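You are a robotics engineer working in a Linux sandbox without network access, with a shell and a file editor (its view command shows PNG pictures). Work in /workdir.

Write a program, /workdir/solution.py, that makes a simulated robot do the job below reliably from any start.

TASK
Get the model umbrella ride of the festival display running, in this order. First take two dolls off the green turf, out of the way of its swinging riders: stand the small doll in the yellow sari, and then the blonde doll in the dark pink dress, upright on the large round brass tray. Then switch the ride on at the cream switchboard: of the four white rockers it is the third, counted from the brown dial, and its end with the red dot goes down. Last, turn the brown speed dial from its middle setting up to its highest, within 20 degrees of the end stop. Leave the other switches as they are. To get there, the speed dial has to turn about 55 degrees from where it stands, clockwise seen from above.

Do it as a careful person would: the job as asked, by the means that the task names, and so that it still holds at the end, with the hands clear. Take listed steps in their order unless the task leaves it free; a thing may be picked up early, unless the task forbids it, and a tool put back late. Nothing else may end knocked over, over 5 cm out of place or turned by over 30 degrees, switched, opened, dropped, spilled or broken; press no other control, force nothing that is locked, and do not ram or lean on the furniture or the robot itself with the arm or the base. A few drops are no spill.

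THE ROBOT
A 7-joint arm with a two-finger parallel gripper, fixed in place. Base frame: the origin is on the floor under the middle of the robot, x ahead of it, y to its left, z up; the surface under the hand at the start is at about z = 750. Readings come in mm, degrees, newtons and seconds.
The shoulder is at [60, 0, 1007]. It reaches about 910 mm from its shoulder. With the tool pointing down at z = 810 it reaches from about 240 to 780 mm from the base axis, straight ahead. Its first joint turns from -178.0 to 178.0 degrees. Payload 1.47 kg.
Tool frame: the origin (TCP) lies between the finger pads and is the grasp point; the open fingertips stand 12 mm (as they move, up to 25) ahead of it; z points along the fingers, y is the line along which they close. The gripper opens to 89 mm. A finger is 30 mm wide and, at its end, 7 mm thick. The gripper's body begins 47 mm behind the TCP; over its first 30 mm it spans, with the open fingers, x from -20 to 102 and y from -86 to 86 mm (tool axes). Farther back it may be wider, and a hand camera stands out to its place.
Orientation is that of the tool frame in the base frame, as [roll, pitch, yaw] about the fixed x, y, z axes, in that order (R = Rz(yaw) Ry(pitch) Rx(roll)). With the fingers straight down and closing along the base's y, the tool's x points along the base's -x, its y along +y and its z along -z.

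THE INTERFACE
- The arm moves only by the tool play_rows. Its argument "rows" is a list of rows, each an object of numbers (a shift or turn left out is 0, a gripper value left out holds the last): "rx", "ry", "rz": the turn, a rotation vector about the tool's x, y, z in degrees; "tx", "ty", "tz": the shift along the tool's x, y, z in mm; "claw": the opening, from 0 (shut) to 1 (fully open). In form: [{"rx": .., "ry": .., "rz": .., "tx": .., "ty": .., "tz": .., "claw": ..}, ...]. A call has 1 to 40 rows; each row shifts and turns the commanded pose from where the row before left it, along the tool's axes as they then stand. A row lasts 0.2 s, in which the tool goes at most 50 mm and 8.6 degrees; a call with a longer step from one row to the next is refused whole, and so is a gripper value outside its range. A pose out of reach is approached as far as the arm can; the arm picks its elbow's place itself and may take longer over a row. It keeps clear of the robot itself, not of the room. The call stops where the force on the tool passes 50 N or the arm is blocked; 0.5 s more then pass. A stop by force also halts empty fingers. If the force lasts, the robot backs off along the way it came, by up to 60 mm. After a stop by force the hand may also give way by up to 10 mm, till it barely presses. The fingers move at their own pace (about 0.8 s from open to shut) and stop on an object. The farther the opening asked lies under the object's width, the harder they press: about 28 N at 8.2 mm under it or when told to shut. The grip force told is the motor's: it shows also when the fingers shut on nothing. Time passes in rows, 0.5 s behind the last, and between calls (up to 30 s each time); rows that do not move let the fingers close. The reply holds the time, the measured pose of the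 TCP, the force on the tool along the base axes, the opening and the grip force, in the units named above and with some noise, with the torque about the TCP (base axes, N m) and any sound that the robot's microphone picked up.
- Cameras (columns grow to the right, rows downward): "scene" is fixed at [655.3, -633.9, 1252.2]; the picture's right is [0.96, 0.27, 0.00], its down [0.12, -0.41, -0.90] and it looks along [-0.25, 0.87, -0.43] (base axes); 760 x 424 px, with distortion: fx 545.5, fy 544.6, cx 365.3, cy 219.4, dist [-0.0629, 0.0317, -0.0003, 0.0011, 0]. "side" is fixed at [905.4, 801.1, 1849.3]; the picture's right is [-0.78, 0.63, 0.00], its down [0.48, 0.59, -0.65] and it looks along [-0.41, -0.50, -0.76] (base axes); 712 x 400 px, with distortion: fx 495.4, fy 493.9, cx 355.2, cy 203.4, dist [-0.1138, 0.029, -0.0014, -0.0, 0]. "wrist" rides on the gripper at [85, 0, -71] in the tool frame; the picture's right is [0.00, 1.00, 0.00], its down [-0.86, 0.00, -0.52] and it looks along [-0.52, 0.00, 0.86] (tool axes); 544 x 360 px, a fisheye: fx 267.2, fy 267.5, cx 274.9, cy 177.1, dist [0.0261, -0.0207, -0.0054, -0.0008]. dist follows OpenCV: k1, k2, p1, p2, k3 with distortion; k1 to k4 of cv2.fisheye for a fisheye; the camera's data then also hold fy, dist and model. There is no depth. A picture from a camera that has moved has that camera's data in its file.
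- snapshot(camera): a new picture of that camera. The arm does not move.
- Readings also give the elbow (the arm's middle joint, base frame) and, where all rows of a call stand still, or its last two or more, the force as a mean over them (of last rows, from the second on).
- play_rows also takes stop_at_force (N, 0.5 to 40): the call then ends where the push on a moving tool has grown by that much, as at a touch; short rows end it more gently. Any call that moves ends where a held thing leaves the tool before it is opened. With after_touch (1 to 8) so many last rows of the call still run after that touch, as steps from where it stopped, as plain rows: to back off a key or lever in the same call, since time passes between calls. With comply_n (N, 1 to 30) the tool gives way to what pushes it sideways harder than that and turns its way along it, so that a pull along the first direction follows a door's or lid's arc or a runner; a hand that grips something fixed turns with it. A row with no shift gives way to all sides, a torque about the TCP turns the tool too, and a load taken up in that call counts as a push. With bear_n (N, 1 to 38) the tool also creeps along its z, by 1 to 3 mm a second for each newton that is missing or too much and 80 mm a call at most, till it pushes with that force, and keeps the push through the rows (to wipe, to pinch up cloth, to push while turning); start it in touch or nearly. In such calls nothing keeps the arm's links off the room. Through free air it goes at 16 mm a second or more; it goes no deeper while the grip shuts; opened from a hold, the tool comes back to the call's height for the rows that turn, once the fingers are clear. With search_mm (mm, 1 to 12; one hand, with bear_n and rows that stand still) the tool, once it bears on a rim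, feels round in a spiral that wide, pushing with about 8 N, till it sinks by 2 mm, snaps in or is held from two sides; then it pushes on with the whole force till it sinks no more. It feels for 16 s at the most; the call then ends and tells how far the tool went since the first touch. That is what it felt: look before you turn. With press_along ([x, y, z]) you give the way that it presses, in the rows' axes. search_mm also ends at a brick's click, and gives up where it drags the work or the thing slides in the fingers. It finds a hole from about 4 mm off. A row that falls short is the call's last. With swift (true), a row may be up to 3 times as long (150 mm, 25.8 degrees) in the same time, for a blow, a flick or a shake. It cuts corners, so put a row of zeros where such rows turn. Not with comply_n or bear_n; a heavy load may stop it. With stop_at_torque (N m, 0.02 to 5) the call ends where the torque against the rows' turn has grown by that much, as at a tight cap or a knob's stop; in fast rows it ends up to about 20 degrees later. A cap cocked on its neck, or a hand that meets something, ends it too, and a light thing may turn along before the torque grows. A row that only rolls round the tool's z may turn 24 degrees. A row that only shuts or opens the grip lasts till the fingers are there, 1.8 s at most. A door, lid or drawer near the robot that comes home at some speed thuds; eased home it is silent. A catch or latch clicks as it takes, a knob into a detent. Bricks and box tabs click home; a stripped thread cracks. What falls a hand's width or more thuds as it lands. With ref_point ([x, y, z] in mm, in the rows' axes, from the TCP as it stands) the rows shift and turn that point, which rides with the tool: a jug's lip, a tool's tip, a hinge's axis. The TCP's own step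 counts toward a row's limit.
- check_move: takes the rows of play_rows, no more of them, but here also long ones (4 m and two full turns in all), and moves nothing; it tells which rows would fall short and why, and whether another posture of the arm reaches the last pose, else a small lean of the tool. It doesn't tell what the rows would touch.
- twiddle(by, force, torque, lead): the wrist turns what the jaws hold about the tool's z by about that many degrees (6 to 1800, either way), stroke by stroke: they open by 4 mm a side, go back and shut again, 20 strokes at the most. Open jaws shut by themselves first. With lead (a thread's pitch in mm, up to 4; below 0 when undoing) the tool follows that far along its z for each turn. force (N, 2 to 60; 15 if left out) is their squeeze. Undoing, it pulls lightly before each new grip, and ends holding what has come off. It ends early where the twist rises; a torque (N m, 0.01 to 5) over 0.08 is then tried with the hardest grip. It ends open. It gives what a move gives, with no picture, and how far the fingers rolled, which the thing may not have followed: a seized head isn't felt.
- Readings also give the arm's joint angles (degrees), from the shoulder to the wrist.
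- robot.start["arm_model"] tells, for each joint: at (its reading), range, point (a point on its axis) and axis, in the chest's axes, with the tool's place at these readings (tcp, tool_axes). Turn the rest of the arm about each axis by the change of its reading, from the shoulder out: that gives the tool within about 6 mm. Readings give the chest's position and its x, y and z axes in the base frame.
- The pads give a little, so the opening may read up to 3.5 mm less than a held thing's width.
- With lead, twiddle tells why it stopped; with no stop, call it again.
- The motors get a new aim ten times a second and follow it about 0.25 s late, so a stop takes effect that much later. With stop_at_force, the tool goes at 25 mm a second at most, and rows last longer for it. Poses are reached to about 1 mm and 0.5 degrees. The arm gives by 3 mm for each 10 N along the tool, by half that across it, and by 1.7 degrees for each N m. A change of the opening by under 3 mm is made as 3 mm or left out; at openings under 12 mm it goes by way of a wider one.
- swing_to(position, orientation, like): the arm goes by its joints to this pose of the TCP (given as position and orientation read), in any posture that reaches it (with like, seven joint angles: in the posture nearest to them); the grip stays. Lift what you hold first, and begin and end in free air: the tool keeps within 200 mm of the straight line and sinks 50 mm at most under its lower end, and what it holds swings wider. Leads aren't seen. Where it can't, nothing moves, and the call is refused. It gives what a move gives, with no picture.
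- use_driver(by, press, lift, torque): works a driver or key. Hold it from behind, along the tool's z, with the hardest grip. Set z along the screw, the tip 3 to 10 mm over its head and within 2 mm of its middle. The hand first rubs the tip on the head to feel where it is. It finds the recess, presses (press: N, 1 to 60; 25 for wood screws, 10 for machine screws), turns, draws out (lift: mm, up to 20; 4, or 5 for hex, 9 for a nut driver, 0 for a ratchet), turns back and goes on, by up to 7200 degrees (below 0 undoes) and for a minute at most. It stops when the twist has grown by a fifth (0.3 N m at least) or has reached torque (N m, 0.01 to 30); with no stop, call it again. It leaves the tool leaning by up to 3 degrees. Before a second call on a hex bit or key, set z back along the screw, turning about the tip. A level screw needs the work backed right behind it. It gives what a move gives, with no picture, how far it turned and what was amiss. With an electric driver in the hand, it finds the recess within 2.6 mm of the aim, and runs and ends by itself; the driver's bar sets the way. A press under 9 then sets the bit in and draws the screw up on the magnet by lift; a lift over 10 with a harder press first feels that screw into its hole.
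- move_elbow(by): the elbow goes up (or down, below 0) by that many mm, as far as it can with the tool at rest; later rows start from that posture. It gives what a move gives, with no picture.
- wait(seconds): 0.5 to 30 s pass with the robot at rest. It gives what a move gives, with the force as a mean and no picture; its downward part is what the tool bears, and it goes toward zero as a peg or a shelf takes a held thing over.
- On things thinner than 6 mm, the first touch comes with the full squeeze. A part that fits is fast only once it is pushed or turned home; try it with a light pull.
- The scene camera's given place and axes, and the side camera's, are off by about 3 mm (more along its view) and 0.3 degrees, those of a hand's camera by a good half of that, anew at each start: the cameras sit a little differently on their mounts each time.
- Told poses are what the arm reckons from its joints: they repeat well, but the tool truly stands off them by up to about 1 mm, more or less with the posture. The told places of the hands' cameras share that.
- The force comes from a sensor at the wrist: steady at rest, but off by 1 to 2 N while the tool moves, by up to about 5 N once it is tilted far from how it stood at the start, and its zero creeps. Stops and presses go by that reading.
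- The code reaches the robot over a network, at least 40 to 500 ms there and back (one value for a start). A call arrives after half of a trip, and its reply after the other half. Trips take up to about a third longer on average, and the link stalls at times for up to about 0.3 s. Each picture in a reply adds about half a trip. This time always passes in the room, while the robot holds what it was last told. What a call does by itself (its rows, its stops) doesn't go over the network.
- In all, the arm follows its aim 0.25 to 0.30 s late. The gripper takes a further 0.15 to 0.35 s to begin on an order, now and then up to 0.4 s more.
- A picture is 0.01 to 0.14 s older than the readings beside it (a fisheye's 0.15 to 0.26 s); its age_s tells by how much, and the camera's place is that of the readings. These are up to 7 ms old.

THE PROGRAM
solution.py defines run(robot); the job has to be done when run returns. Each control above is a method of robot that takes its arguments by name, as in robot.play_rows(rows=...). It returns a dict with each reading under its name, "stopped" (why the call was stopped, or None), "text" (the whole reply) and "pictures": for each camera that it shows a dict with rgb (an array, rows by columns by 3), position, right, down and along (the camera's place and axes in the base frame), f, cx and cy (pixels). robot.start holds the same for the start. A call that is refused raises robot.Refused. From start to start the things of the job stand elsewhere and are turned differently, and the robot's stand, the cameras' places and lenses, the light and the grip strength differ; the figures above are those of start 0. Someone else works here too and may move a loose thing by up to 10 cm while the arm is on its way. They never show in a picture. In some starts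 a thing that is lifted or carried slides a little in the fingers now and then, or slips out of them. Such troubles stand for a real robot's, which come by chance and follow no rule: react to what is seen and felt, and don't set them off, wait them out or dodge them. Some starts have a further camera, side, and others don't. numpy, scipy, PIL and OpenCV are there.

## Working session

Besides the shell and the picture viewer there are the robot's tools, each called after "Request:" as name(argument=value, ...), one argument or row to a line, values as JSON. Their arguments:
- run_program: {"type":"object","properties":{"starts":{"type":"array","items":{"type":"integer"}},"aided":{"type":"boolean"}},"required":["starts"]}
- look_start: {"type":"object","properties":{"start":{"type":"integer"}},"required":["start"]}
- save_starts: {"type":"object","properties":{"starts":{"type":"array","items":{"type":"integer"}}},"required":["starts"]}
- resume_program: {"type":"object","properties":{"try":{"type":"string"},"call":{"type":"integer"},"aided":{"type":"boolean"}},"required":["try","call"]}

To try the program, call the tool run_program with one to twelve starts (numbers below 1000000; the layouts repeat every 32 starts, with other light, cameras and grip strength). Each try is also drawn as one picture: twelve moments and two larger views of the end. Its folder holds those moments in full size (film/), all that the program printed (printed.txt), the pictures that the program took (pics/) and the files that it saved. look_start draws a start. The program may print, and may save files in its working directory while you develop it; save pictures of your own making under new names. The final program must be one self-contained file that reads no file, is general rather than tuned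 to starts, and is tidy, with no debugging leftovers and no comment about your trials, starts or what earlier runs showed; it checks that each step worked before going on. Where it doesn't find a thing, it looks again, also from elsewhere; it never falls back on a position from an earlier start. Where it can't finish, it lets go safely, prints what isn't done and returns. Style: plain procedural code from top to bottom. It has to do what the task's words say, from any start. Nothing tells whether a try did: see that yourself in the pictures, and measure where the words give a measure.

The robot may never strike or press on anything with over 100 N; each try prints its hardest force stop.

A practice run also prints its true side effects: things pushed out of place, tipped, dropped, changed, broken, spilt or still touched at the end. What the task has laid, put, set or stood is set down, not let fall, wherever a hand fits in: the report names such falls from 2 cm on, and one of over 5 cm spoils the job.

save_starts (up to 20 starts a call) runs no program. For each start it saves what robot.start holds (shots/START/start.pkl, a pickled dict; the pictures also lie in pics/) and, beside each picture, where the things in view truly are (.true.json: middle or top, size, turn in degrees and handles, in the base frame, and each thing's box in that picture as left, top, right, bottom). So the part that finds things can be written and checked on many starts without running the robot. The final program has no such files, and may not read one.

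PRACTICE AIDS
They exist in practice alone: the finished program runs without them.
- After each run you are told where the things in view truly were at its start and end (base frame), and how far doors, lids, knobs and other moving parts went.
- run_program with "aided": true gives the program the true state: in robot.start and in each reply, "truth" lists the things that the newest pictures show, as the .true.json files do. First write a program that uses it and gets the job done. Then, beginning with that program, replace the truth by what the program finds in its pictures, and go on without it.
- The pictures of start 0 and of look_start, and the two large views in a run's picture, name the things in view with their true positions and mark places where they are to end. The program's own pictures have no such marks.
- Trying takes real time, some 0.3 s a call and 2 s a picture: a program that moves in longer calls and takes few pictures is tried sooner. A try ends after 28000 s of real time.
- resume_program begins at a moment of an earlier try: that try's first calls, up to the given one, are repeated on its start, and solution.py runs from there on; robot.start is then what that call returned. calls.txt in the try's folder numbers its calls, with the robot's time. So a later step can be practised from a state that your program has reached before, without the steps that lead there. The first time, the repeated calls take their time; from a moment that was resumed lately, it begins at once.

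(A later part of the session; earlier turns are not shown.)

```bash
cd /workdir && cat dev/src/e_task.py
```

```text
# ---------------------------------------------------------------- looking

def look(ctx):
    rest(ctx)
    return make_view(ctx, ctx.robot.snapshot(camera="wrist")["pictures"]["wrist"])


def look_at(ctx, target, distance, elevation, earlier=()):
    """Go where the target is well seen, and take a view."""
    if travel(ctx, viewpoints(ctx, target, distance, elevation, earlier)) is None:
        withdraw(ctx)
        swing(ctx, *high_pose(ctx, bearing(target - ctx.shoulder) + 12.0 * len(earlier)))
    return look(ctx)


def sweep(ctx, stations):
    """Views of the whole table from high up."""
    views = []
    for station in stations:
        swing(ctx, *high_pose(ctx, *station))
        views.append(look(ctx))
    return views


def others_than(ctx, doll):
    return [other for other in ctx.dolls if other is not doll]


def middle_of(pose):
    return pose.place + pose.turn @ HUB


def is_upright(pose, within=30.0):
    return pose.turn[2, 2] > np.cos(np.radians(within))


def sighting(ctx, doll, views, middle, radius, kinds=None):
    """The doll's pose within the radius of a middle, or None; standing or lying, if not told."""
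    others = doll_balls(others_than(ctx, doll))
    views = [SimpleNamespace(**{**vars(view), "valid": view.valid & ~covered(view, others)})
             for view in views]
    spots = spots_near(ctx, middle, radius)
    if len(spots) == 0:
        return None
    if kinds is not None:
        pose = locate(ctx, views, doll.balls, spots, kinds)
    else:
        pose = locate(ctx, views, doll.balls, spots, standing_turns(), may_lean=True)
        fallen = locate(ctx, views, doll.balls, spots, lying_turns())
        same = np.linalg.norm(middle_of(fallen) - middle_of(pose)) < 130.0
        better = fallen.total > 1.05 * pose.total if same else fallen.fitness > pose.fitness
        if better and not is_upright(fallen):
            pose = fallen
    return pose if pose.fitness > (0.9 if ctx.turf[cell_of(middle_of(pose))] else 0.33) else None


def survey(ctx):
    """Find everything that the job needs and map what stands in the way."""
    move(ctx, [(np.array([*ctx.place[:2], TRAVEL_Z]), ctx.axes)])
    views = []
    for stations in SWEEPS:
        views += sweep(ctx, stations)
        balance_white(ctx, views)
        ctx.turf = map_turf(views)
        ctx.tray = find_tray(views)
        ctx.dial = find_dial(ctx, views, np.arange(200.0, 1000.0, 3.0),
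                             np.arange(-850.0, 950.0, 3.0))
        if ctx.tray is None or ctx.dial is None:
            missing = "the tray" if ctx.tray is None else "the dial"
            continue
        ctx.ride = find_ride(ctx, views)
        missing = "the ride" if ctx.ride is None else None
        for doll in ctx.dolls:
            doll.pose = sighting(ctx, doll, views, ctx.shoulder, REACH, standing_turns())
            missing = missing if doll.pose else doll.name
        if not missing:
            break
    else:
        raise Trouble(f"{missing} is not to be found")
    ctx.row = find_row(views, ctx.dial)
    board = board_points(ctx.dial, ctx.row, np.arange(-15.0, 221.0, 39.0),
                         np.array([-25.0, 25.0]), BOARD_Z - 20.0)
    known = np.vstack([doll_balls(ctx.dolls), np.insert(board.reshape(-1, 3), 3, 40.0, axis=1)])
    ctx.solids = map_solids(ctx, views, known)
    map_room(ctx, RIDE_RADIUS)


def look_across(ctx, doll):
    """Look from low down between the doll and the tray, to see how high things there really are."""
    target = np.array([*(middle_of(doll.pose) + ctx.tray)[:2] / 2, TURF_Z + 130.0])
    for _ in range(2):
        ctx.low_views.append(look_at(ctx, target, 400.0, 32.0, ctx.low_views))
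        carve(ctx, ctx.solids, ctx.low_views[-1])
        map_room(ctx, RIDE_RADIUS)


def follow_tray(ctx, views):
    """If the views show that the tray has been moved, note that, for the dolls on it too."""
    tray = find_tray(views, ctx.tray)
    if tray is ctx.tray:
        return False
    for doll in ctx.dolls:
        if doll.pose and over_tray(ctx, doll.pose.place):
            doll.pose.place = doll.pose.place + tray - ctx.tray
    ctx.tray = tray
    return True


def find_again(ctx, doll):
    """Look for a doll where it was last known, from several sides, then all over the table."""
    middle, views = middle_of(doll.pose), []
    for radius in (None, 130.0, 200.0, 200.0):
        views.append(look_at(ctx, np.array([*middle[:2], TURF_Z + 70.0]), 350.0, 50.0, views))
        if radius:
            follow_tray(ctx, views)
            pose = sighting(ctx, doll, views, middle, radius)
            if pose and np.linalg.norm((middle_of(pose) - middle)[:2]) < 60.0:
                doll.pose, doll.views = pose, views
                return
            if pose:
                doll.pose, middle = pose, middle_of(pose)
    for stations in SWEEPS:
        withdraw(ctx)
        views = sweep(ctx, stations)
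        pose = sighting(ctx, doll, views, ctx.shoulder, REACH)
        if pose:
            doll.pose, doll.views = pose, views
            return
    raise Trouble(f"{doll.name} is not to be found")


# ---------------------------------------------------------------- taking a doll

def righting(turn):
    """The least rotation that stands a doll upright."""
    return aligning(turn[:, 2], UP)


def plan_grasps(ctx, doll):
    """Ways to take the doll, the best first: by its usual hold if it can be stood up from there."""
    pose, standing = doll.pose, is_upright(doll.pose)
    ways = (range(30, 71, 10), [0], [0]) if standing else (range(-30, 71, 10), [-40, 0, 40], [0, 1])
    turns, tilts, rolls, lower = combinations(range(-180, 180, 10), *ways)
    holds = np.where(lower[:, None], doll.waist, doll.hold)
    points = pose.place + holds @ pose.turn.T
    azimuths = bearing((points - ctx.shoulder).T) + turns
    axes = np.array([tool_axes(a, t) @ about(UP, r) for a, t, r in zip(azimuths, tilts, rolls)])
    fingers = hand_balls(doll.widths[0])
    fingers = fingers[fingers[:, 2] > -20.0]
    sunk = ground_height(ctx, points) + 3.0 + hanging(fingers, axes) - points[:, 2]
    places = points + np.maximum(sunk, 0.0)[:, None] * UP
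    rise = (righting(pose.turn) @ axes)[:, 2]
    slant, skew = np.degrees(np.arctan2(rise[:, 0], -rise[:, 2])), np.abs(rise[:, 1])
    stands = (lower == 0) & (slant > 25.0) & (slant < 86.0) & (skew < 0.3)
    cost = rank_poses(ctx, others_than(ctx, doll), places, axes, FULL_OPENING, back=STAND_OFF)
    cost += (turns / 60.0) ** 2 + (rolls / 12.0) ** 2 + (skew / 0.2) ** 2 + sunk.clip(0.0) / 4.0
    cost += np.where(stands, ((slant - 33.0) / 22.0) ** 2, 30.0 - 5.0 * lower)
    awkward = (axes[:, :, 1] @ pose.turn @ doll.awkward) ** 2 * (1 - lower)
    cost += awkward + (awkward / 2.6) ** 8
    if not standing:
        own = hand_clearance(ctx, [doll], places, axes, FULL_OPENING)
        cost += np.where((skew > 0.75) | (sunk > 22.0), np.inf, 2.0 * np.maximum(3.0 - own, 0.0))
    return [SimpleNamespace(hold=holds[k], lift=places[k] - points[k], axes=axes[k],
                            stands=stands[k]) for k in cheapest(cost, 6)]


def grasp_pose(doll, grasp, back):
    """The tool's pose for a grasp, or this far back from it."""
    point = doll.pose.place + doll.pose.turn @ grasp.hold
    return point + grasp.lift - back * grasp.axes[:, 2], grasp.axes


def approach(ctx, doll):
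    """Bring the open fingers round the doll, looking on the way; the grasp, or None if it moved."""
    grasps, views = plan_grasps(ctx, doll), list(doll.views)
    chosen = travel(ctx, [grasp_pose(doll, grasp, STAND_OFF + 50.0) for grasp in grasps])
    if chosen is None:
        raise Trouble(f"there is no way to take {doll.name}")
    for back in (STAND_OFF + 20.0, STAND_OFF - 10.0):
        views.append(look(ctx))
        pose = sighting(ctx, doll, views, middle_of(doll.pose), 45.0, doll.pose.turn[None])
        if pose is None or np.linalg.norm(middle_of(pose) - middle_of(doll.pose)) > 15.0:
            return None
        doll.pose = pose
        go(ctx, [grasp_pose(doll, grasps[chosen], back - 15.0)], step=15.0)
    for _ in range(2):
        if move(ctx, [grasp_pose(doll, grasps[chosen], 0.0)], step=5.0, stop_at_force=6.0):
            back_off(ctx)
            return None
    return grasps[chosen]


def close_on(ctx, opening):
    """Close the fingers bit by bit from this opening till they bear, then tell them to shut."""
    while opening > 0.0:
        grip(ctx, opening)
        if ctx.squeeze > 12.0:
            break
        opening -= 5.0 if ctx.squeeze > 0.6 else 7.0
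    grip(ctx, 0.0)


def holding(ctx):
    return ctx.opening > 8.0 and ctx.squeeze > 1.5


def take(ctx, doll):
    """Grasp the doll and lift it a little; whether it hangs in the fingers."""
    grasp = approach(ctx, doll)
    if grasp is None:
        return False
    ctx.held = SimpleNamespace(doll=doll, stands=grasp.stands, crown=CROWN, sight=None, opening=None,
                               place=(doll.pose.place - ctx.place) @ ctx.axes,
                               turn=ctx.axes.T @ doll.pose.turn)
    close_on(ctx, doll.widths[1] if grasp.stands else FULL_OPENING - 10.0)
    if not holding(ctx) or (grasp.stands and ctx.opening < doll.widths[0]):
        let_go(ctx)
        return False
    if is_upright(doll.pose) and not doll.soft:
        head = sight_head(ctx, look(ctx))
        if head:
            ctx.held.crown, ctx.held.sight = head.axis @ ctx.held.turn, head.sight
            ctx.held.place = head.centre - ctx.held.turn @ doll.hold
            ctx.held.opening = ctx.opening
    if grasp.stands and doll.soft and not is_upright(doll.pose):
        tip_held(ctx, (doll.pose.turn[:, 2] + np.tan(np.radians(SAG)) * UP) @ ctx.axes)
    stopped = move(ctx, [(ctx.place + CARRY_LIFT * UP, ctx.axes)], step=6.0)
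    rest(ctx)
    return holding(ctx) and not stopped


def tip_held(ctx, axis):
    """Note that the held doll has turned about its hold, and now hangs along this tool vector."""
    held = ctx.held
    hold = held.place + held.turn @ held.doll.hold
    held.turn = aligning(held.turn[:, 2], axis) @ held.turn
    held.place = hold - held.turn @ held.doll.hold


def sight_head(ctx, view):
    """The held head's centre, its axis and the camera's ray to its crown (tool frame), or None.

    Once the head has been seen in the fingers, its place across them is known, as long
    as their opening stays the same.
    """
    held = ctx.held
    centre = held.place + held.turn @ held.doll.hold
    ray = find_crown(view, ctx.place + ctx.axes @ centre)
    if ray is None:
        return None
    ray, leans = ray @ ctx.axes, np.arange(-15.0, 15.1, 1.0)
    turns = Rotation.from_rotvec(combinations(leans, leans, [0]).T, degrees=True)
    axes = turns.apply(CROWN) @ held.turn.T
    centres = ctx.camera + np.linspace(72.0, 123.0, 34)[:, None, None] * ray - axes
    play = 6.0 if held.sight is None else max(0.6, 0.6 * abs(ctx.opening - held.opening))
    fits = np.abs(centres[..., 1] - centre[1]) < play
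    if not fits.any():
        return None
    centres, axes = centres[fits], axes[np.nonzero(fits)[1]]
    best = find_head(view, ctx.place + centres @ ctx.axes.T, ctx.axes @ held.turn * HEAD_RADII)
    return SimpleNamespace(centre=centres[best], axis=axes[best], sight=ray)


def follow_slide(ctx, view):
    """If the view shows that the blonde doll has slid in the fingers, note how she hangs now."""
    held = ctx.held
    head = None if held.doll.soft else sight_head(ctx, view)
    if head is None or (held.sight is not None and np.linalg.norm(head.sight - held.sight) < 0.014):
        return False
    held.turn = aligning(held.turn @ held.crown, head.axis) @ held.turn
    held.place = head.centre - held.turn @ held.doll.hold
    held.sight, held.opening = head.sight, ctx.opening
    return True


# ---------------------------------------------------------------- carrying a doll

def held_balls(ctx):
    return placed_balls(ctx.held.doll.balls, ctx.held.place, ctx.held.turn)


def drop_poses(ctx, spots, axes, step):
    """Poses of the tool, turned all round from these axes, that rest the held doll on the spots."""
    turns, index = combinations(range(-180, 180, step), range(len(spots)))
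    spots, axes = spots[index.astype(int)], np.array([about(UP, turn) @ axes for turn in turns])
    places = spots - axes @ middle_of(ctx.held)
    places[:, 2] = ground_height(ctx, spots) + hanging(held_balls(ctx), axes)
    return places, axes


def carrying_route(ctx, dolls, load, places, axes, costs):
    """A low, clear route to above the best of these poses, or None."""
    order = [k for k in leaders(axes[:, :, 1], -costs, 24, 0.1) if np.isfinite(costs[k])]
    for first in range(0, len(order), 6):
        routes, extras = [], []
        for k in order[first:first + 6]:
            for way in crossings((ctx.place, ctx.axes), (places[k] + CARRY_LIFT * UP, axes[k])):
                way, cost = low_route(ctx, dolls, way, load)
                routes.append(way)
                extras.append(cost + costs[k])
        route = best_route(ctx, routes, rank_routes(ctx, dolls, routes, load) + extras)
        if route:
            return route
    return None


def way_out(ctx, dolls, load):
    """A short route to where the hand and its load have more room, or None."""
    *shifts, turns = combinations([-45, 0, 45], [-45, 0, 45], [0, 45], [-40, 0, 40])
    places = ctx.place + np.transpose(shifts)
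    axes = np.array([about(UP, turn) @ ctx.axes for turn in turns])
    routes = [[pose] for pose in zip(places, axes)]
    left = crowding(hand_clearance(ctx, dolls, places, axes, ctx.opening, load))
    return best_route(ctx, routes, rank_routes(ctx, dolls, routes, load) + left)


def carry(ctx, places, axes, costs):
    """Carry the held doll, low, to above the best of these poses; whether it is still held."""
    doll, load = ctx.held.doll, held_balls(ctx)
    others = others_than(ctx, doll)
    costs = costs + rank_poses(ctx, others, places, axes, FULL_OPENING, load, back=STAND_OFF)
    for _ in range(4):
        route = carrying_route(ctx, others, load, places, axes, costs)
        part = route or way_out(ctx, others, load)
        if part is None:
            break
        if move(ctx, part, step=15.0, turn=5.0) or not holding(ctx):
            return False
        if route:
            return True
    raise Trouble(f"there is no clear way to carry {doll.name}")


def tray_slots(ctx, doll):
    """Places on the tray for the doll that leave room for the other one."""
    other = middle_of(others_than(ctx, doll)[0].pose)
    side, radii = bearing(ctx.tray - other), (48.0, 55.0, 62.0)
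    if not over_tray(ctx, other):
        side, radii = bearing(ctx.tray - ctx.shoulder) + 90.0, (48.0,)
        side += 180.0 * (heading(side) @ (other - ctx.tray) > 0)
    return np.array([ctx.tray + radius * heading(side + turn)
                     for radius in radii for turn in (-20.0, 0.0, 20.0)])


def bring_to_tray(ctx):
    """Hold the doll upright over the tray, allowing for a slide and for a tray that has moved."""
    for _ in range(4):
        upright = righting(ctx.axes @ ctx.held.turn) @ ctx.axes
        places, axes = drop_poses(ctx, tray_slots(ctx, ctx.held.doll), upright, 15)
        if not carry(ctx, places, axes, off_middle(ctx, places + axes @ ctx.held.place) / 7.0):
            return
        view = look(ctx)
        if not holding(ctx) or not any([follow_tray(ctx, [view]), follow_slide(ctx, view)]):
            return


def bring_nearer(ctx):
    """Hold a lying doll over a free place, turned so that it can be stood up from there."""
    spots = level_points(np.arange(400.0, 701.0, 50.0), np.arange(-600.0, 701.0, 50.0), TURF_Z)
    spots = spots[~over_tray(ctx, spots, 110.0) & ((spots - ctx.dial) @ heading(ctx.row) > 0.0)]
    places, axes = drop_poses(ctx, spots, ctx.axes, 30)
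    holds = places + axes @ (ctx.held.place + ctx.held.turn @ ctx.held.doll.hold) + 20.0 * UP
    grasps = np.array([tool_axes(bearing(way), -25.0) for way in axes @ ctx.held.turn[:, 2]])
    others = others_than(ctx, ctx.held.doll)
    costs = rank_poses(ctx, others, holds, grasps, FULL_OPENING, back=STAND_OFF)
    carry(ctx, places, axes, costs + np.linalg.norm(places - ctx.place, axis=1) / 150.0)


def back_off(ctx):
    """Draw the open fingers back, or up."""
    for way in (-STAND_OFF * ctx.axes[:, 2], STAND_OFF * UP):
        if can_move(ctx, [(ctx.place + way, ctx.axes)]):
            move(ctx, [(ctx.place + way, ctx.axes)], step=15.0)
            return


def let_go(ctx):
    """Open the fingers slowly and draw them back."""
    claws = np.linspace(ctx.opening / FULL_OPENING, 1.0, 14).clip(0.0, 1.0).tolist()
    for rows in ([{"claw": claw} for claw in claws] + [{}], [{"claw": 1.0}, {}]):
        note(ctx, ctx.robot.play_rows(rows=rows))
    ctx.held = None
    back_off(ctx)


def set_down(ctx):
    """Lower the doll, if it is still held, till it rests on something, and let go."""
    held = ctx.held
    place = ctx.place + ctx.axes @ held.place
    height = ctx.place[2] - hanging(held_balls(ctx), ctx.axes[None])[0] - ground_height(ctx, place)
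    held.doll.pose = SimpleNamespace(place=place - height * UP, turn=ctx.axes @ held.turn)
    if holding(ctx):
        rest(ctx)
        depth = height if held.doll.soft else height + 8.0
        move(ctx, [(ctx.place - depth * UP, ctx.axes)], step=2.0, stop_at_force=2.5)
    let_go(ctx)


def stands_on_tray(ctx, doll):
    return is_upright(doll.pose, 10.0) and off_middle(ctx, doll.pose.place) < 77.0


def shift_doll(ctx, doll):
    """One go at getting the doll to stand on the tray, and a look at what has come of it."""
    if take(ctx, doll):
        if ctx.held.stands:
            bring_to_tray(ctx)
        else:
            bring_nearer(ctx)
    if ctx.held:
        set_down(ctx)
    find_again(ctx, doll)


def stand_sari(ctx):
    """Stand the doll in the sari on the tray, to one side so that the other fits beside her."""
    sari = ctx.dolls[0]
    look_across(ctx, sari)
    for _ in range(8):
        shift_doll(ctx, sari)
        if stands_on_tray(ctx, sari) and off_middle(ctx, sari.pose.place) > 25.0:
            return
    raise Trouble(f"{sari.name} would not stand on the tray")


def stand_blonde(ctx):
    """Stand the blonde doll beside the other, which has to be standing there first."""
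    sari, blonde = ctx.dolls
    look_across(ctx, blonde)
    for _ in range(8):
        if not stands_on_tray(ctx, sari):
            stand_sari(ctx)
        shift_doll(ctx, blonde)
        if over_tray(ctx, middle_of(blonde.pose), 120.0):
            pose = sighting(ctx, sari, blonde.views, middle_of(sari.pose), 100.0)
            if pose and is_upright(pose, 10.0) and np.linalg.norm(pose.place - sari.pose.place) < 20:
                sari.pose = pose
            else:
                find_again(ctx, sari)
        if stands_on_tray(ctx, sari) and stands_on_tray(ctx, blonde):
            return
    raise Trouble(f"{blonde.name} would not stand on the tray")


# ---------------------------------------------------------------- switch and dial

def read_board(ctx):
    """Look closely at the board: the dial's place is renewed and the rockers' marks returned."""
    views = []
    for _ in range(5):
        views.append(look_at(ctx, ctx.dial + 100.0 * heading(ctx.row), 230.0, 78.0, views))
        dial = close_dial(ctx, views[-1])
        marks = None if dial is None else find_marks(views[-1], dial, ctx.row)
        if marks is not None:
            ctx.dial = dial
            return marks
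    raise Trouble("the rockers' red marks are not to be seen")


def close_dial(ctx, view):
    """The dial's place in a close view, or None."""
    span = np.arange(-60.0, 60.0, 0.7)
    return find_dial(ctx, [view], ctx.dial[0] + span, ctx.dial[1] + span)


def ride_turns(ctx):
    """Whether the riders change their places between pictures, seen from one side or another."""
    middle, views = ctx.ride + 125.0 * UP, []
    for _ in range(2):
        views.append(look_at(ctx, middle, 430.0, 42.0, views))
        riders = covered(views[-1], [(*middle, 95.0)]) & views[-1].valid
        for _ in range(2):
            changed = np.abs(look(ctx).colour[..., 2] - views[-1].colour[..., 2]) > 0.3
            if (changed & riders).sum() > 0.05 * riders.sum():
                return True
    return False


def press_rocker(ctx, point):
    """Push down on the point with an edge of the shut fingers, till it clicks."""
    azimuths, tilts = combinations([ctx.row - 90.0, ctx.row + 90.0], [15, 22, 30])
    axes = np.array([tool_axes(*pair) for pair in zip(azimuths, tilts)])
    places = point - axes @ [-15.0, 0.0, fingertip(0.0)]
    cost = rank_poses(ctx, ctx.dolls, places + 30.0 * UP, axes, 0.0) + tilts / 10.0
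    poses = [(places[k], axes[k]) for k in cheapest(cost, 4)]
    chosen = travel(ctx, [(place + 70.0 * UP, axes) for place, axes in poses])
    if chosen is None:
        raise Trouble("the rocker is out of reach")
    place, axes = poses[chosen]
    grip(ctx, 0.0)
    go(ctx, [(place + 12.0 * UP, axes)], step=15.0)
    rest(ctx)
    unloaded = ctx.force[2]
    move(ctx, [(place - 8.0 * UP, axes)], step=1.5, stop_at_force=2.0)
    for _ in range(30):
        stopped = move(ctx, [(ctx.place - 1.5 * UP, ctx.axes)], step=0.5)
        if stopped or "click" in str(ctx.reply.get("heard")) or ctx.force[2] - unloaded > 42.0:
            break
    move(ctx, [(place + 70.0 * UP, axes)], step=15.0)
    grip(ctx, FULL_OPENING)


def switch_on(ctx):
    """Press the red end of the third rocker from the dial, till the ride is seen to turn."""
    map_room(ctx, SWING_RADIUS)
    for _ in range(3):
        mark = read_board(ctx)[2]
        red_end = heading(ctx.row + 90.0)
        red_end *= np.sign((mark - ctx.dial) @ red_end)
        press_rocker(ctx, mark - 2.0 * red_end)
        if ride_turns(ctx):
            return
    raise Trouble("the ride does not start")


def read_dial(ctx):
    """Look closely at the dial: its place is renewed and its pointer's azimuth returned."""
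    views = []
    for _ in range(4):
        views.append(look_at(ctx, ctx.dial, 185.0, 84.0, views))
        dial = close_dial(ctx, views[-1])
        pointer = None if dial is None else read_pointer(views[-1], dial)
        if pointer is not None:
            ctx.dial = dial
            return pointer
    raise Trouble("the dial's pointer is not to be seen")


def twist_dial(ctx, angle):
    """Pinch the dial and turn it clockwise by the angle."""
    opening = 2.0 * DIAL_RADIUS + 24.0
    turns, tilts = combinations(range(-45, 46, 15), [8, 15, 22])
    outward = bearing(ctx.dial - ctx.shoulder)
    cost = (turns / 45.0) ** 2 + tilts / 10.0
    for share in (-0.5, 0.5):
        axes = np.array([tool_axes(outward + a + share * angle, t) for a, t in zip(turns, tilts)])
        places = ctx.dial + 2.0 * UP - 10.0 * axes[:, :, 2]
        cost = cost + rank_poses(ctx, ctx.dolls, places + 30.0 * UP, axes, opening)
    poses = [(places[k], axes[k]) for k in cheapest(cost, 4)]
    grip(ctx, opening)
    chosen = travel(ctx, [(place - 60.0 * axes[:, 2], axes) for place, axes in poses])
    if chosen is None:
        raise Trouble("the dial is out of reach")
    place, axes = poses[chosen]
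    if not move(ctx, [(place, axes)], step=5.0, stop_at_force=6.0):
        grip(ctx, 0.0)
        if abs(ctx.opening - 2.0 * DIAL_RADIUS) < 6.0:
            arm, axes = ctx.place - ctx.dial, ctx.axes
            spins = [about(UP, -a) for a in np.linspace(0.0, angle, 18)[1:]]
            move(ctx, [(ctx.dial + spin @ arm, spin @ axes) for spin in spins], stop_at_torque=1.0)
        grip(ctx, opening)
    go(ctx, [(ctx.place - 60.0 * ctx.axes[:, 2], ctx.axes)], step=15.0)
    grip(ctx, FULL_OPENING)


def turn_up(ctx):
    """Turn the dial clockwise till its pointer is seen to stand near the end stop."""
    pointer = read_dial(ctx)
    if ctx.middle_setting is None:
        ctx.middle_setting = pointer
    for _ in range(4):
        twist_dial(ctx, DIAL_TURN - wrap(ctx.middle_setting - pointer))
        pointer = read_dial(ctx)
        if wrap(ctx.middle_setting - pointer) > DIAL_TURN - 8.0:
            return
    raise Trouble("the dial does not turn far enough")


# ---------------------------------------------------------------- the job

def make_safe(ctx):
    """Put down or let go of whatever is in the fingers, and take the hand up."""
    try:
        if ctx.held:
            set_down(ctx)
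        grip(ctx, FULL_OPENING)
        if ctx.room is not None:
            withdraw(ctx)
    except (Trouble, ctx.robot.Refused) as trouble:
        print(f"The hand could not be taken clear: {trouble}.")


def make_dolls():
    """The two dolls in the order of the job.

    Each is stood up by its hold, or else shifted by its waist. Its hold lies between the two
    widths, and the fingers had better not close along the awkward direction.
    """
    sari = SimpleNamespace(
        name="the doll in the yellow sari", balls=SARI_BALLS, pose=None, views=[], soft=True,
        hold=np.array([3.0, 1.0, 132.0]), waist=np.array([4.0, -2.0, 88.0]),
        widths=(14.0, 60.0), awkward=1.3 * heading(142.0))
    blonde = SimpleNamespace(
        name="the blonde doll", balls=BLONDE_BALLS, pose=None, views=[], soft=False,
        hold=np.array([-8.0, 2.0, 145.0]), waist=np.array([-1.0, -1.0, 52.0]),
        widths=(50.0, 78.0), awkward=1.8 * heading(17.0))
    return [sari, blonde]


def run(robot):
    """Do the steps in their order; a step that fails is begun again, a few times in all."""
    ctx = connect(robot)
    ctx.dolls = make_dolls()
    steps = [(survey, "finding the things"),
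             (stand_sari, "standing the doll in the yellow sari on the tray"),
             (stand_blonde, "standing the blonde doll on the tray"),
             (switch_on, "switching the ride on"),
             (turn_up, "turning the dial up"),
             (withdraw, "taking the hand clear")]
    setbacks = 0
    while steps and setbacks < 4:
        step, name = steps[0]
        try:
            step(ctx)
            steps.pop(0)
        except (Trouble, robot.Refused) as trouble:
            print(f"While {name}: {trouble}.")
            setbacks += 1
            make_safe(ctx)
    if steps:
        print("Not done: " + "; ".join(name for _, name in steps) + ".")
    else:
        print("The job is done.")
```

```bash
cd /workdir && cat dev/src/a_head.py dev/src/b_arm.py
```

```text
"""Clear two dolls onto the brass tray, switch the umbrella ride on and turn it up.

Lengths are in mm and angles in degrees, in the robot's base frame. Everything is
found with the wrist camera, by comparing its pictures with simple coloured models.
"""
from types import SimpleNamespace

import cv2
import numpy as np
from scipy import ndimage
from scipy.spatial.transform import Rotation

UP = np.array([0.0, 0.0, 1.0])
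FULL_OPENING = 89.0
WRIST = 250.0  # The wrist lies this far behind the TCP,
ARM_LENGTH = 695.0  # and gets this far from the shoulder.
TRAVEL_Z = 1180.0  # At this height the hand is above the whole display.
REACH = 940.0  # Things are sought up to this level distance from the shoulder.
STAND_OFF = 80.0  # The fingers come to a doll, and leave it, straight over this length.
CARRY_LIFT = 38.0  # A doll is carried with her feet this far off the ground.
SAG = 19.0  # The cloth doll sags by this angle when she is lifted level by the neck.
DIAL_TURN = 54.0

# The arm as balls: a joint, and from its point so far along the forearm and along a joint's axis.
ARM_BALLS = [(2, 0, 3, 25), (3, 0, 3, -65), (3, 0, 3, 15), (3, 60, 3, -65), (5, -245, 3, -60),
             (5, -240, 3, 5), (5, -150, 3, 0), (5, -65, 5, -35), (5, 0, 5, -35), (5, 0, 5, 15)]
ARM_RADIUS = 55.0

# Places high up to look from: azimuth, distance from the shoulder and tilt of the fingers.
SWEEPS = [
    [(a, 430.0, 38.0) for a in (-45, -15, 15, 45)]
    + [(a, 620.0, 55.0) for a in (50, 25, 0, -25)],
    [(a, 540.0, 45.0) for a in (-55, -35, -10, 12, 38)]
    + [(a, 360.0, 28.0) for a in (65, 30, 0, -30)]]

# Heights and sizes of the things.
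TABLE_Z = 750.0
TURF_Z = 756.0
TRAY_Z, TRAY_RIM_Z, TRAY_RADIUS = 754.0, 770.0, 115.0
BOARD_Z, MARK_Z, DIAL_TOP_Z, DIAL_RADIUS = 798.0, 810.0, 818.0, 19.0
RIDE_RADIUS, SWING_RADIUS = 97.0, 140.0

# The grid on which the turf and the obstacles are mapped.
CELL = 10.0
GRID_X = np.arange(100.0, 1151.0, CELL)
GRID_Y = np.arange(-900.0, 1001.0, CELL)
GRID_Z = np.arange(760.0, 1251.0, CELL)
GRID_CORNER = np.array([GRID_X[0], GRID_Y[0], GRID_Z[0]])

# Mean and spread of (red - green) / sum, (green - blue) / sum and log(sum).
COLOURS = {
    "any": ((0.08, 0.05, 5.9), (0.13, 0.10, 0.6)),
    "turf": ((-0.088, -0.002, 5.6), (0.016, 0.012, 0.3)),
    "marble": ((0.042, 0.032, 6.45), (0.014, 0.008, 0.2)),
    "brass": ((0.06, 0.125, 6.35), (0.025, 0.022, 0.2)),
    "glare": ((0.0, 0.03, 6.63), (0.018, 0.04, 0.06)),
    "white": ((0.018, -0.008, 6.55), (0.02, 0.018, 0.15)),
    "gold": ((0.082, 0.17, 6.0), (0.031, 0.037, 0.33)),
    "lime": ((0.029, 0.179, 6.1), (0.018, 0.024, 0.33)),
    "black": ((0.05, 0.05, 5.2), (0.05, 0.055, 0.5)),
    "red": ((0.324, -0.05, 5.7), (0.12, 0.044, 0.32)),
    "hair": ((0.045, 0.097, 6.34), (0.026, 0.024, 0.25)),
    "skin": ((0.04, 0.015, 6.3), (0.045, 0.03, 0.32)),
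}
PALE = ("gold", "lime", "hair", "skin")  # These can be mistaken for glare or brass.

# Things as coloured balls (x, y, z above the foot, radius). A doll faces along its -y.
SARI_BALLS = [
    (0, 0, 20, 22, "black"), (0, 0, 42, 35, "red"), (0, -1, 51, 38, "gold"),
    (5, 0, 76, 33, "gold"), (3, -6, 100, 22, "gold"), (3, 0, 125, 13, "red"),
    (-16, -3, 123, 10, "skin"), (7, -3, 154, 12, "black"), (8, 2, 152, 15, "lime"),
    (10, 6, 125, 14, "lime"), (19, 7, 100, 16, "lime")]
BLONDE_BALLS = [
    (-8, 2, 145, 30, "hair"), (-11, -8, 142, 24, "skin"), (-33, -10, 166, 7, "red"),
    (23, 12, 135, 10, "hair"), (27, 12, 116, 10, "hair"), (28, 12, 97, 11, "hair"),
    (26, 11, 80, 9, "hair"), (-1, 21, 115, 10, "hair"), (-1, 21, 97, 7, "hair"),
    (-4, 0, 96, 18, "red"), (-2, -2, 74, 18, "red"), (-1, -1, 47, 29, "red"),
    (-10, 0, 10, 11, "red"), (10, 0, 10, 11, "red"),
    (-31, -15, 98, 8, "skin"), (-38, -30, 94, 7, "skin"), (-42, -44, 90, 7, "skin")]
CANOPY_BALLS = [(0, 0, 290, 45, "white")] + [
    (51 * np.cos(a), 51 * np.sin(a), 265, 28, "white") for a in np.arange(8) * np.pi / 4]
HUB = np.array([0.0, 0.0, 75.0])  # The middle of a model, about which it is turned.
HEAD_RADII = np.array([32.0, 29.0, 30.0])  # The blonde doll's head,
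CROWN = np.array([-0.4, -1.1, 30.0])  # and the spot on it where her hair runs out from.


class Trouble(Exception):
    """A step could not be done or did not work."""


# ---------------------------------------------------------------- geometry

def heading(angle):
    """Level unit vector at this azimuth."""
    return np.array([np.cos(np.radians(angle)), np.sin(np.radians(angle)), 0.0])


def bearing(vector):
    return np.degrees(np.arctan2(vector[1], vector[0]))


def wrap(angle):
    return (angle + 180.0) % 360.0 - 180.0


def about(axis, angle):
    return Rotation.from_rotvec(np.asarray(axis) * np.radians(angle)).as_matrix()


def aligning(source, target):
    """The least rotation that points one vector along another."""
    normal = np.cross(source, target)
    size = np.linalg.norm(normal) + 1e-12
    return Rotation.from_rotvec(normal / size * np.arctan2(size, source @ target)).as_matrix()


def tool_axes(azimuth, tilt):
    """Fingers leaning from straight down toward the azimuth, closing level, camera on top."""
    out, t = heading(azimuth), np.radians(tilt)
    z = out * np.sin(t) - UP * np.cos(t)
    x = out * np.cos(t) + UP * np.sin(t)
    return np.column_stack([x, np.cross(z, x), z])


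def combinations(*ranges):
    """One array for each range; together they run through all combinations."""
    return np.array(np.meshgrid(*ranges), float).reshape(len(ranges), -1)


def interpolate(poses, step, turn):
    """Poses along the straight pieces between poses, at most step mm and turn degrees apart."""
    path = []
    for (p0, r0), (p1, r1) in zip(poses, poses[1:]):
        twist = Rotation.from_matrix(r0.T @ r1).as_rotvec()
        count = max(np.linalg.norm(p1 - p0) / step, np.degrees(np.linalg.norm(twist)) / turn)
        count = max(int(np.ceil(count)), 1)
        shares = np.arange(1, count + 1) / count
        turns = Rotation.from_rotvec(np.outer(shares, twist)).as_matrix()
        path += [(p0 + s * (p1 - p0), r0 @ m) for s, m in zip(shares, turns)]
    return path


# ---------------------------------------------------------------- arm model

def fingertip(opening):
    """How far the fingertips stand ahead of the TCP."""
    return 25.0 - 13.0 * (opening / FULL_OPENING) ** 2


def forward(ctx, joints):
    """Joint points, joint axes, TCP and tool axes for an array of postures."""
    model = ctx.robot.start["arm_model"]
    angles = np.radians(joints - np.array(model["at"]))
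    turn = np.broadcast_to(ctx.chest_axes, (len(joints), 3, 3))
    shift = np.broadcast_to(ctx.chest, (len(joints), 3))
    points, axes = [], []
    for k, (point, axis) in enumerate(zip(np.array(model["point"]), np.array(model["axis"]))):
        points.append(turn @ point + shift)
        axes.append(turn @ axis)
        turn = turn @ Rotation.from_rotvec(np.outer(angles[:, k], axis)).as_matrix()
        shift = points[-1] - turn @ point
    tcp = turn @ np.array(model["tcp"]) + shift
    return np.stack(points, 1), np.stack(axes, 1), tcp, turn @ np.array(model["tool_axes"]).T


def inverse(ctx, joints, places, axes, rounds):
    """Postures near joints that reach the poses, and how far (mm) each falls short."""
    low, high = np.array(ctx.robot.start["arm_model"]["range"]).T
    lever = 200.0
    for k in range(rounds + 1):
        points, hinges, tcp, turn = forward(ctx, joints)
        twist = Rotation.from_matrix(axes @ turn.transpose(0, 2, 1)).as_rotvec()
        miss = np.hstack([places - tcp, lever * twist])
        if k == rounds:
            break
        jac = np.concatenate([np.cross(hinges, tcp[:, None] - points), lever * hinges], 2)
        gram = jac.transpose(0, 2, 1) @ jac + 100.0 * np.eye(6)
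        change = np.degrees(jac @ np.linalg.solve(gram, miss[..., None]))[..., 0]
        change /= np.maximum(np.abs(change).max(1, keepdims=True) / 15.0, 1.0)
        joints = np.clip(joints + change, low + 4, high - 4)
    return joints, np.linalg.norm(miss, axis=1)


def easy_postures(ctx, places, axes):
    """Elbow-up postures for the poses, and how far each falls short."""
    wrists = places - WRIST * axes[:, :, 2] - ctx.shoulder
    seeds = np.tile([0.0, 0.0, 0.0, 100.0, 0.0, 60.0, 0.0], (len(places), 1))
    seeds[:, 0] = bearing(wrists.T)
    seeds[:, 6] = wrap(seeds[:, 0] - bearing(axes[:, :, 1].T) - 90.0)
    return inverse(ctx, seeds, places, axes, 30)


def trace(ctx, places, axes):
    """Follow paths from the present posture: the postures on the way and the worst shortfall."""
    postures, short = [np.tile(ctx.joints, (len(places), 1))], np.zeros(len(places))
    for k in range(1, places.shape[1]):
        joints, miss = inverse(ctx, postures[-1], places[:, k], axes[:, k], 4)
        postures.append(joints)
        short = np.maximum(short, miss)
    return np.stack(postures, 1), short


# ---------------------------------------------------------------- moving

def note(ctx, reply):
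    """Keep the readings of a reply."""
    ctx.place = np.array(reply["position"], float)
    ctx.axes = Rotation.from_euler("xyz", reply["orientation"], degrees=True).as_matrix()
    ctx.joints = np.array(reply["joint angles"], float)
    ctx.opening = reply["gripper_width"]
    ctx.squeeze = reply["grasp_force"]
    ctx.force = np.array(reply["wrist_force"], float)
    ctx.reply = reply
    return reply


def rows_through(start, path):
    """The rows that lead from the start pose through the path's poses."""
    rows = []
    for (p0, r0), (p1, r1) in zip([start] + path, path):
        twist = Rotation.from_matrix(r0.T @ r1).as_rotvec(degrees=True)
        values = np.concatenate([r0.T @ (p1 - p0), twist])
        rows.append(dict(zip(("tx", "ty", "tz", "rx", "ry", "rz"), values.round(3).tolist())))
    return rows


def can_move(ctx, poses):
    """Whether the robot itself says that it can go through the poses from here."""
    start = (ctx.place, ctx.axes)
    rows = rows_through(start, interpolate([start] + poses, 150.0, 25.0))
    reply = ctx.robot.check_move(rows=rows[:40])
    return "row" not in str(reply.get("would fall short", ""))


def move(ctx, poses, step=40.0, turn=7.0, **options):
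    """Go straight through the poses; returns why the robot stopped early, or None."""
    start = (ctx.place, ctx.axes)
    rows = rows_through(start, interpolate([start] + poses, step, turn))
    for k in range(0, len(rows), 40):
        if note(ctx, ctx.robot.play_rows(rows=rows[k:k + 40], **options))["stopped"]:
            return ctx.reply["stopped"]
    return None


def go(ctx, poses, step=40.0, turn=7.0):
    """A move through free air that has to arrive."""
    stopped = move(ctx, poses, step, turn)
    if stopped or np.linalg.norm(ctx.place - poses[-1][0]) > 8.0:
        raise Trouble(f"the arm did not get to {poses[-1][0].round()} ({stopped})")


def swing(ctx, place, axes):
    """Go by the joints, or else straight, to a pose high above the table."""
    posture = easy_postures(ctx, place[None], axes[None])[0][0]
    angles = Rotation.from_matrix(axes).as_euler("xyz", degrees=True)
    try:
        note(ctx, ctx.robot.swing_to(position=place.tolist(), orientation=angles.tolist(),
                                     like=posture.tolist()))
    except ctx.robot.Refused:
        move(ctx, [(place, axes)])
    if ctx.reply["stopped"]:
        raise Trouble(f"stopped on the way to {place.round()} ({ctx.reply['stopped']})")


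def grip(ctx, opening):
    claw = float(np.clip(opening / FULL_OPENING, 0.0, 1.0))
    note(ctx, ctx.robot.play_rows(rows=[{"claw": claw}, {}]))


def rest(ctx, seconds=0.5):
    return note(ctx, ctx.robot.wait(seconds=seconds))


def connect(robot):
    """The record of all that is known about the robot and the room, handed to every step."""
    ctx = SimpleNamespace(robot=robot, gains=np.ones(3), held=None, room=None, low_views=[],
                          middle_setting=None)
    ctx.chest = np.array(robot.start["chest position"], float)
    ctx.chest_axes = np.array(robot.start["chest axes"], float).T
    ctx.shoulder = ctx.chest + ctx.chest_axes @ robot.start["arm_model"]["point"][1]
    note(ctx, robot.start)
    lens = robot.start["pictures"]["wrist"]
    ctx.camera = (np.array(lens["position"]) - ctx.place) @ ctx.axes
    ctx.camera_axes = ctx.axes.T @ np.array([lens["right"], lens["down"], lens["along"]]).T
    return ctx
```

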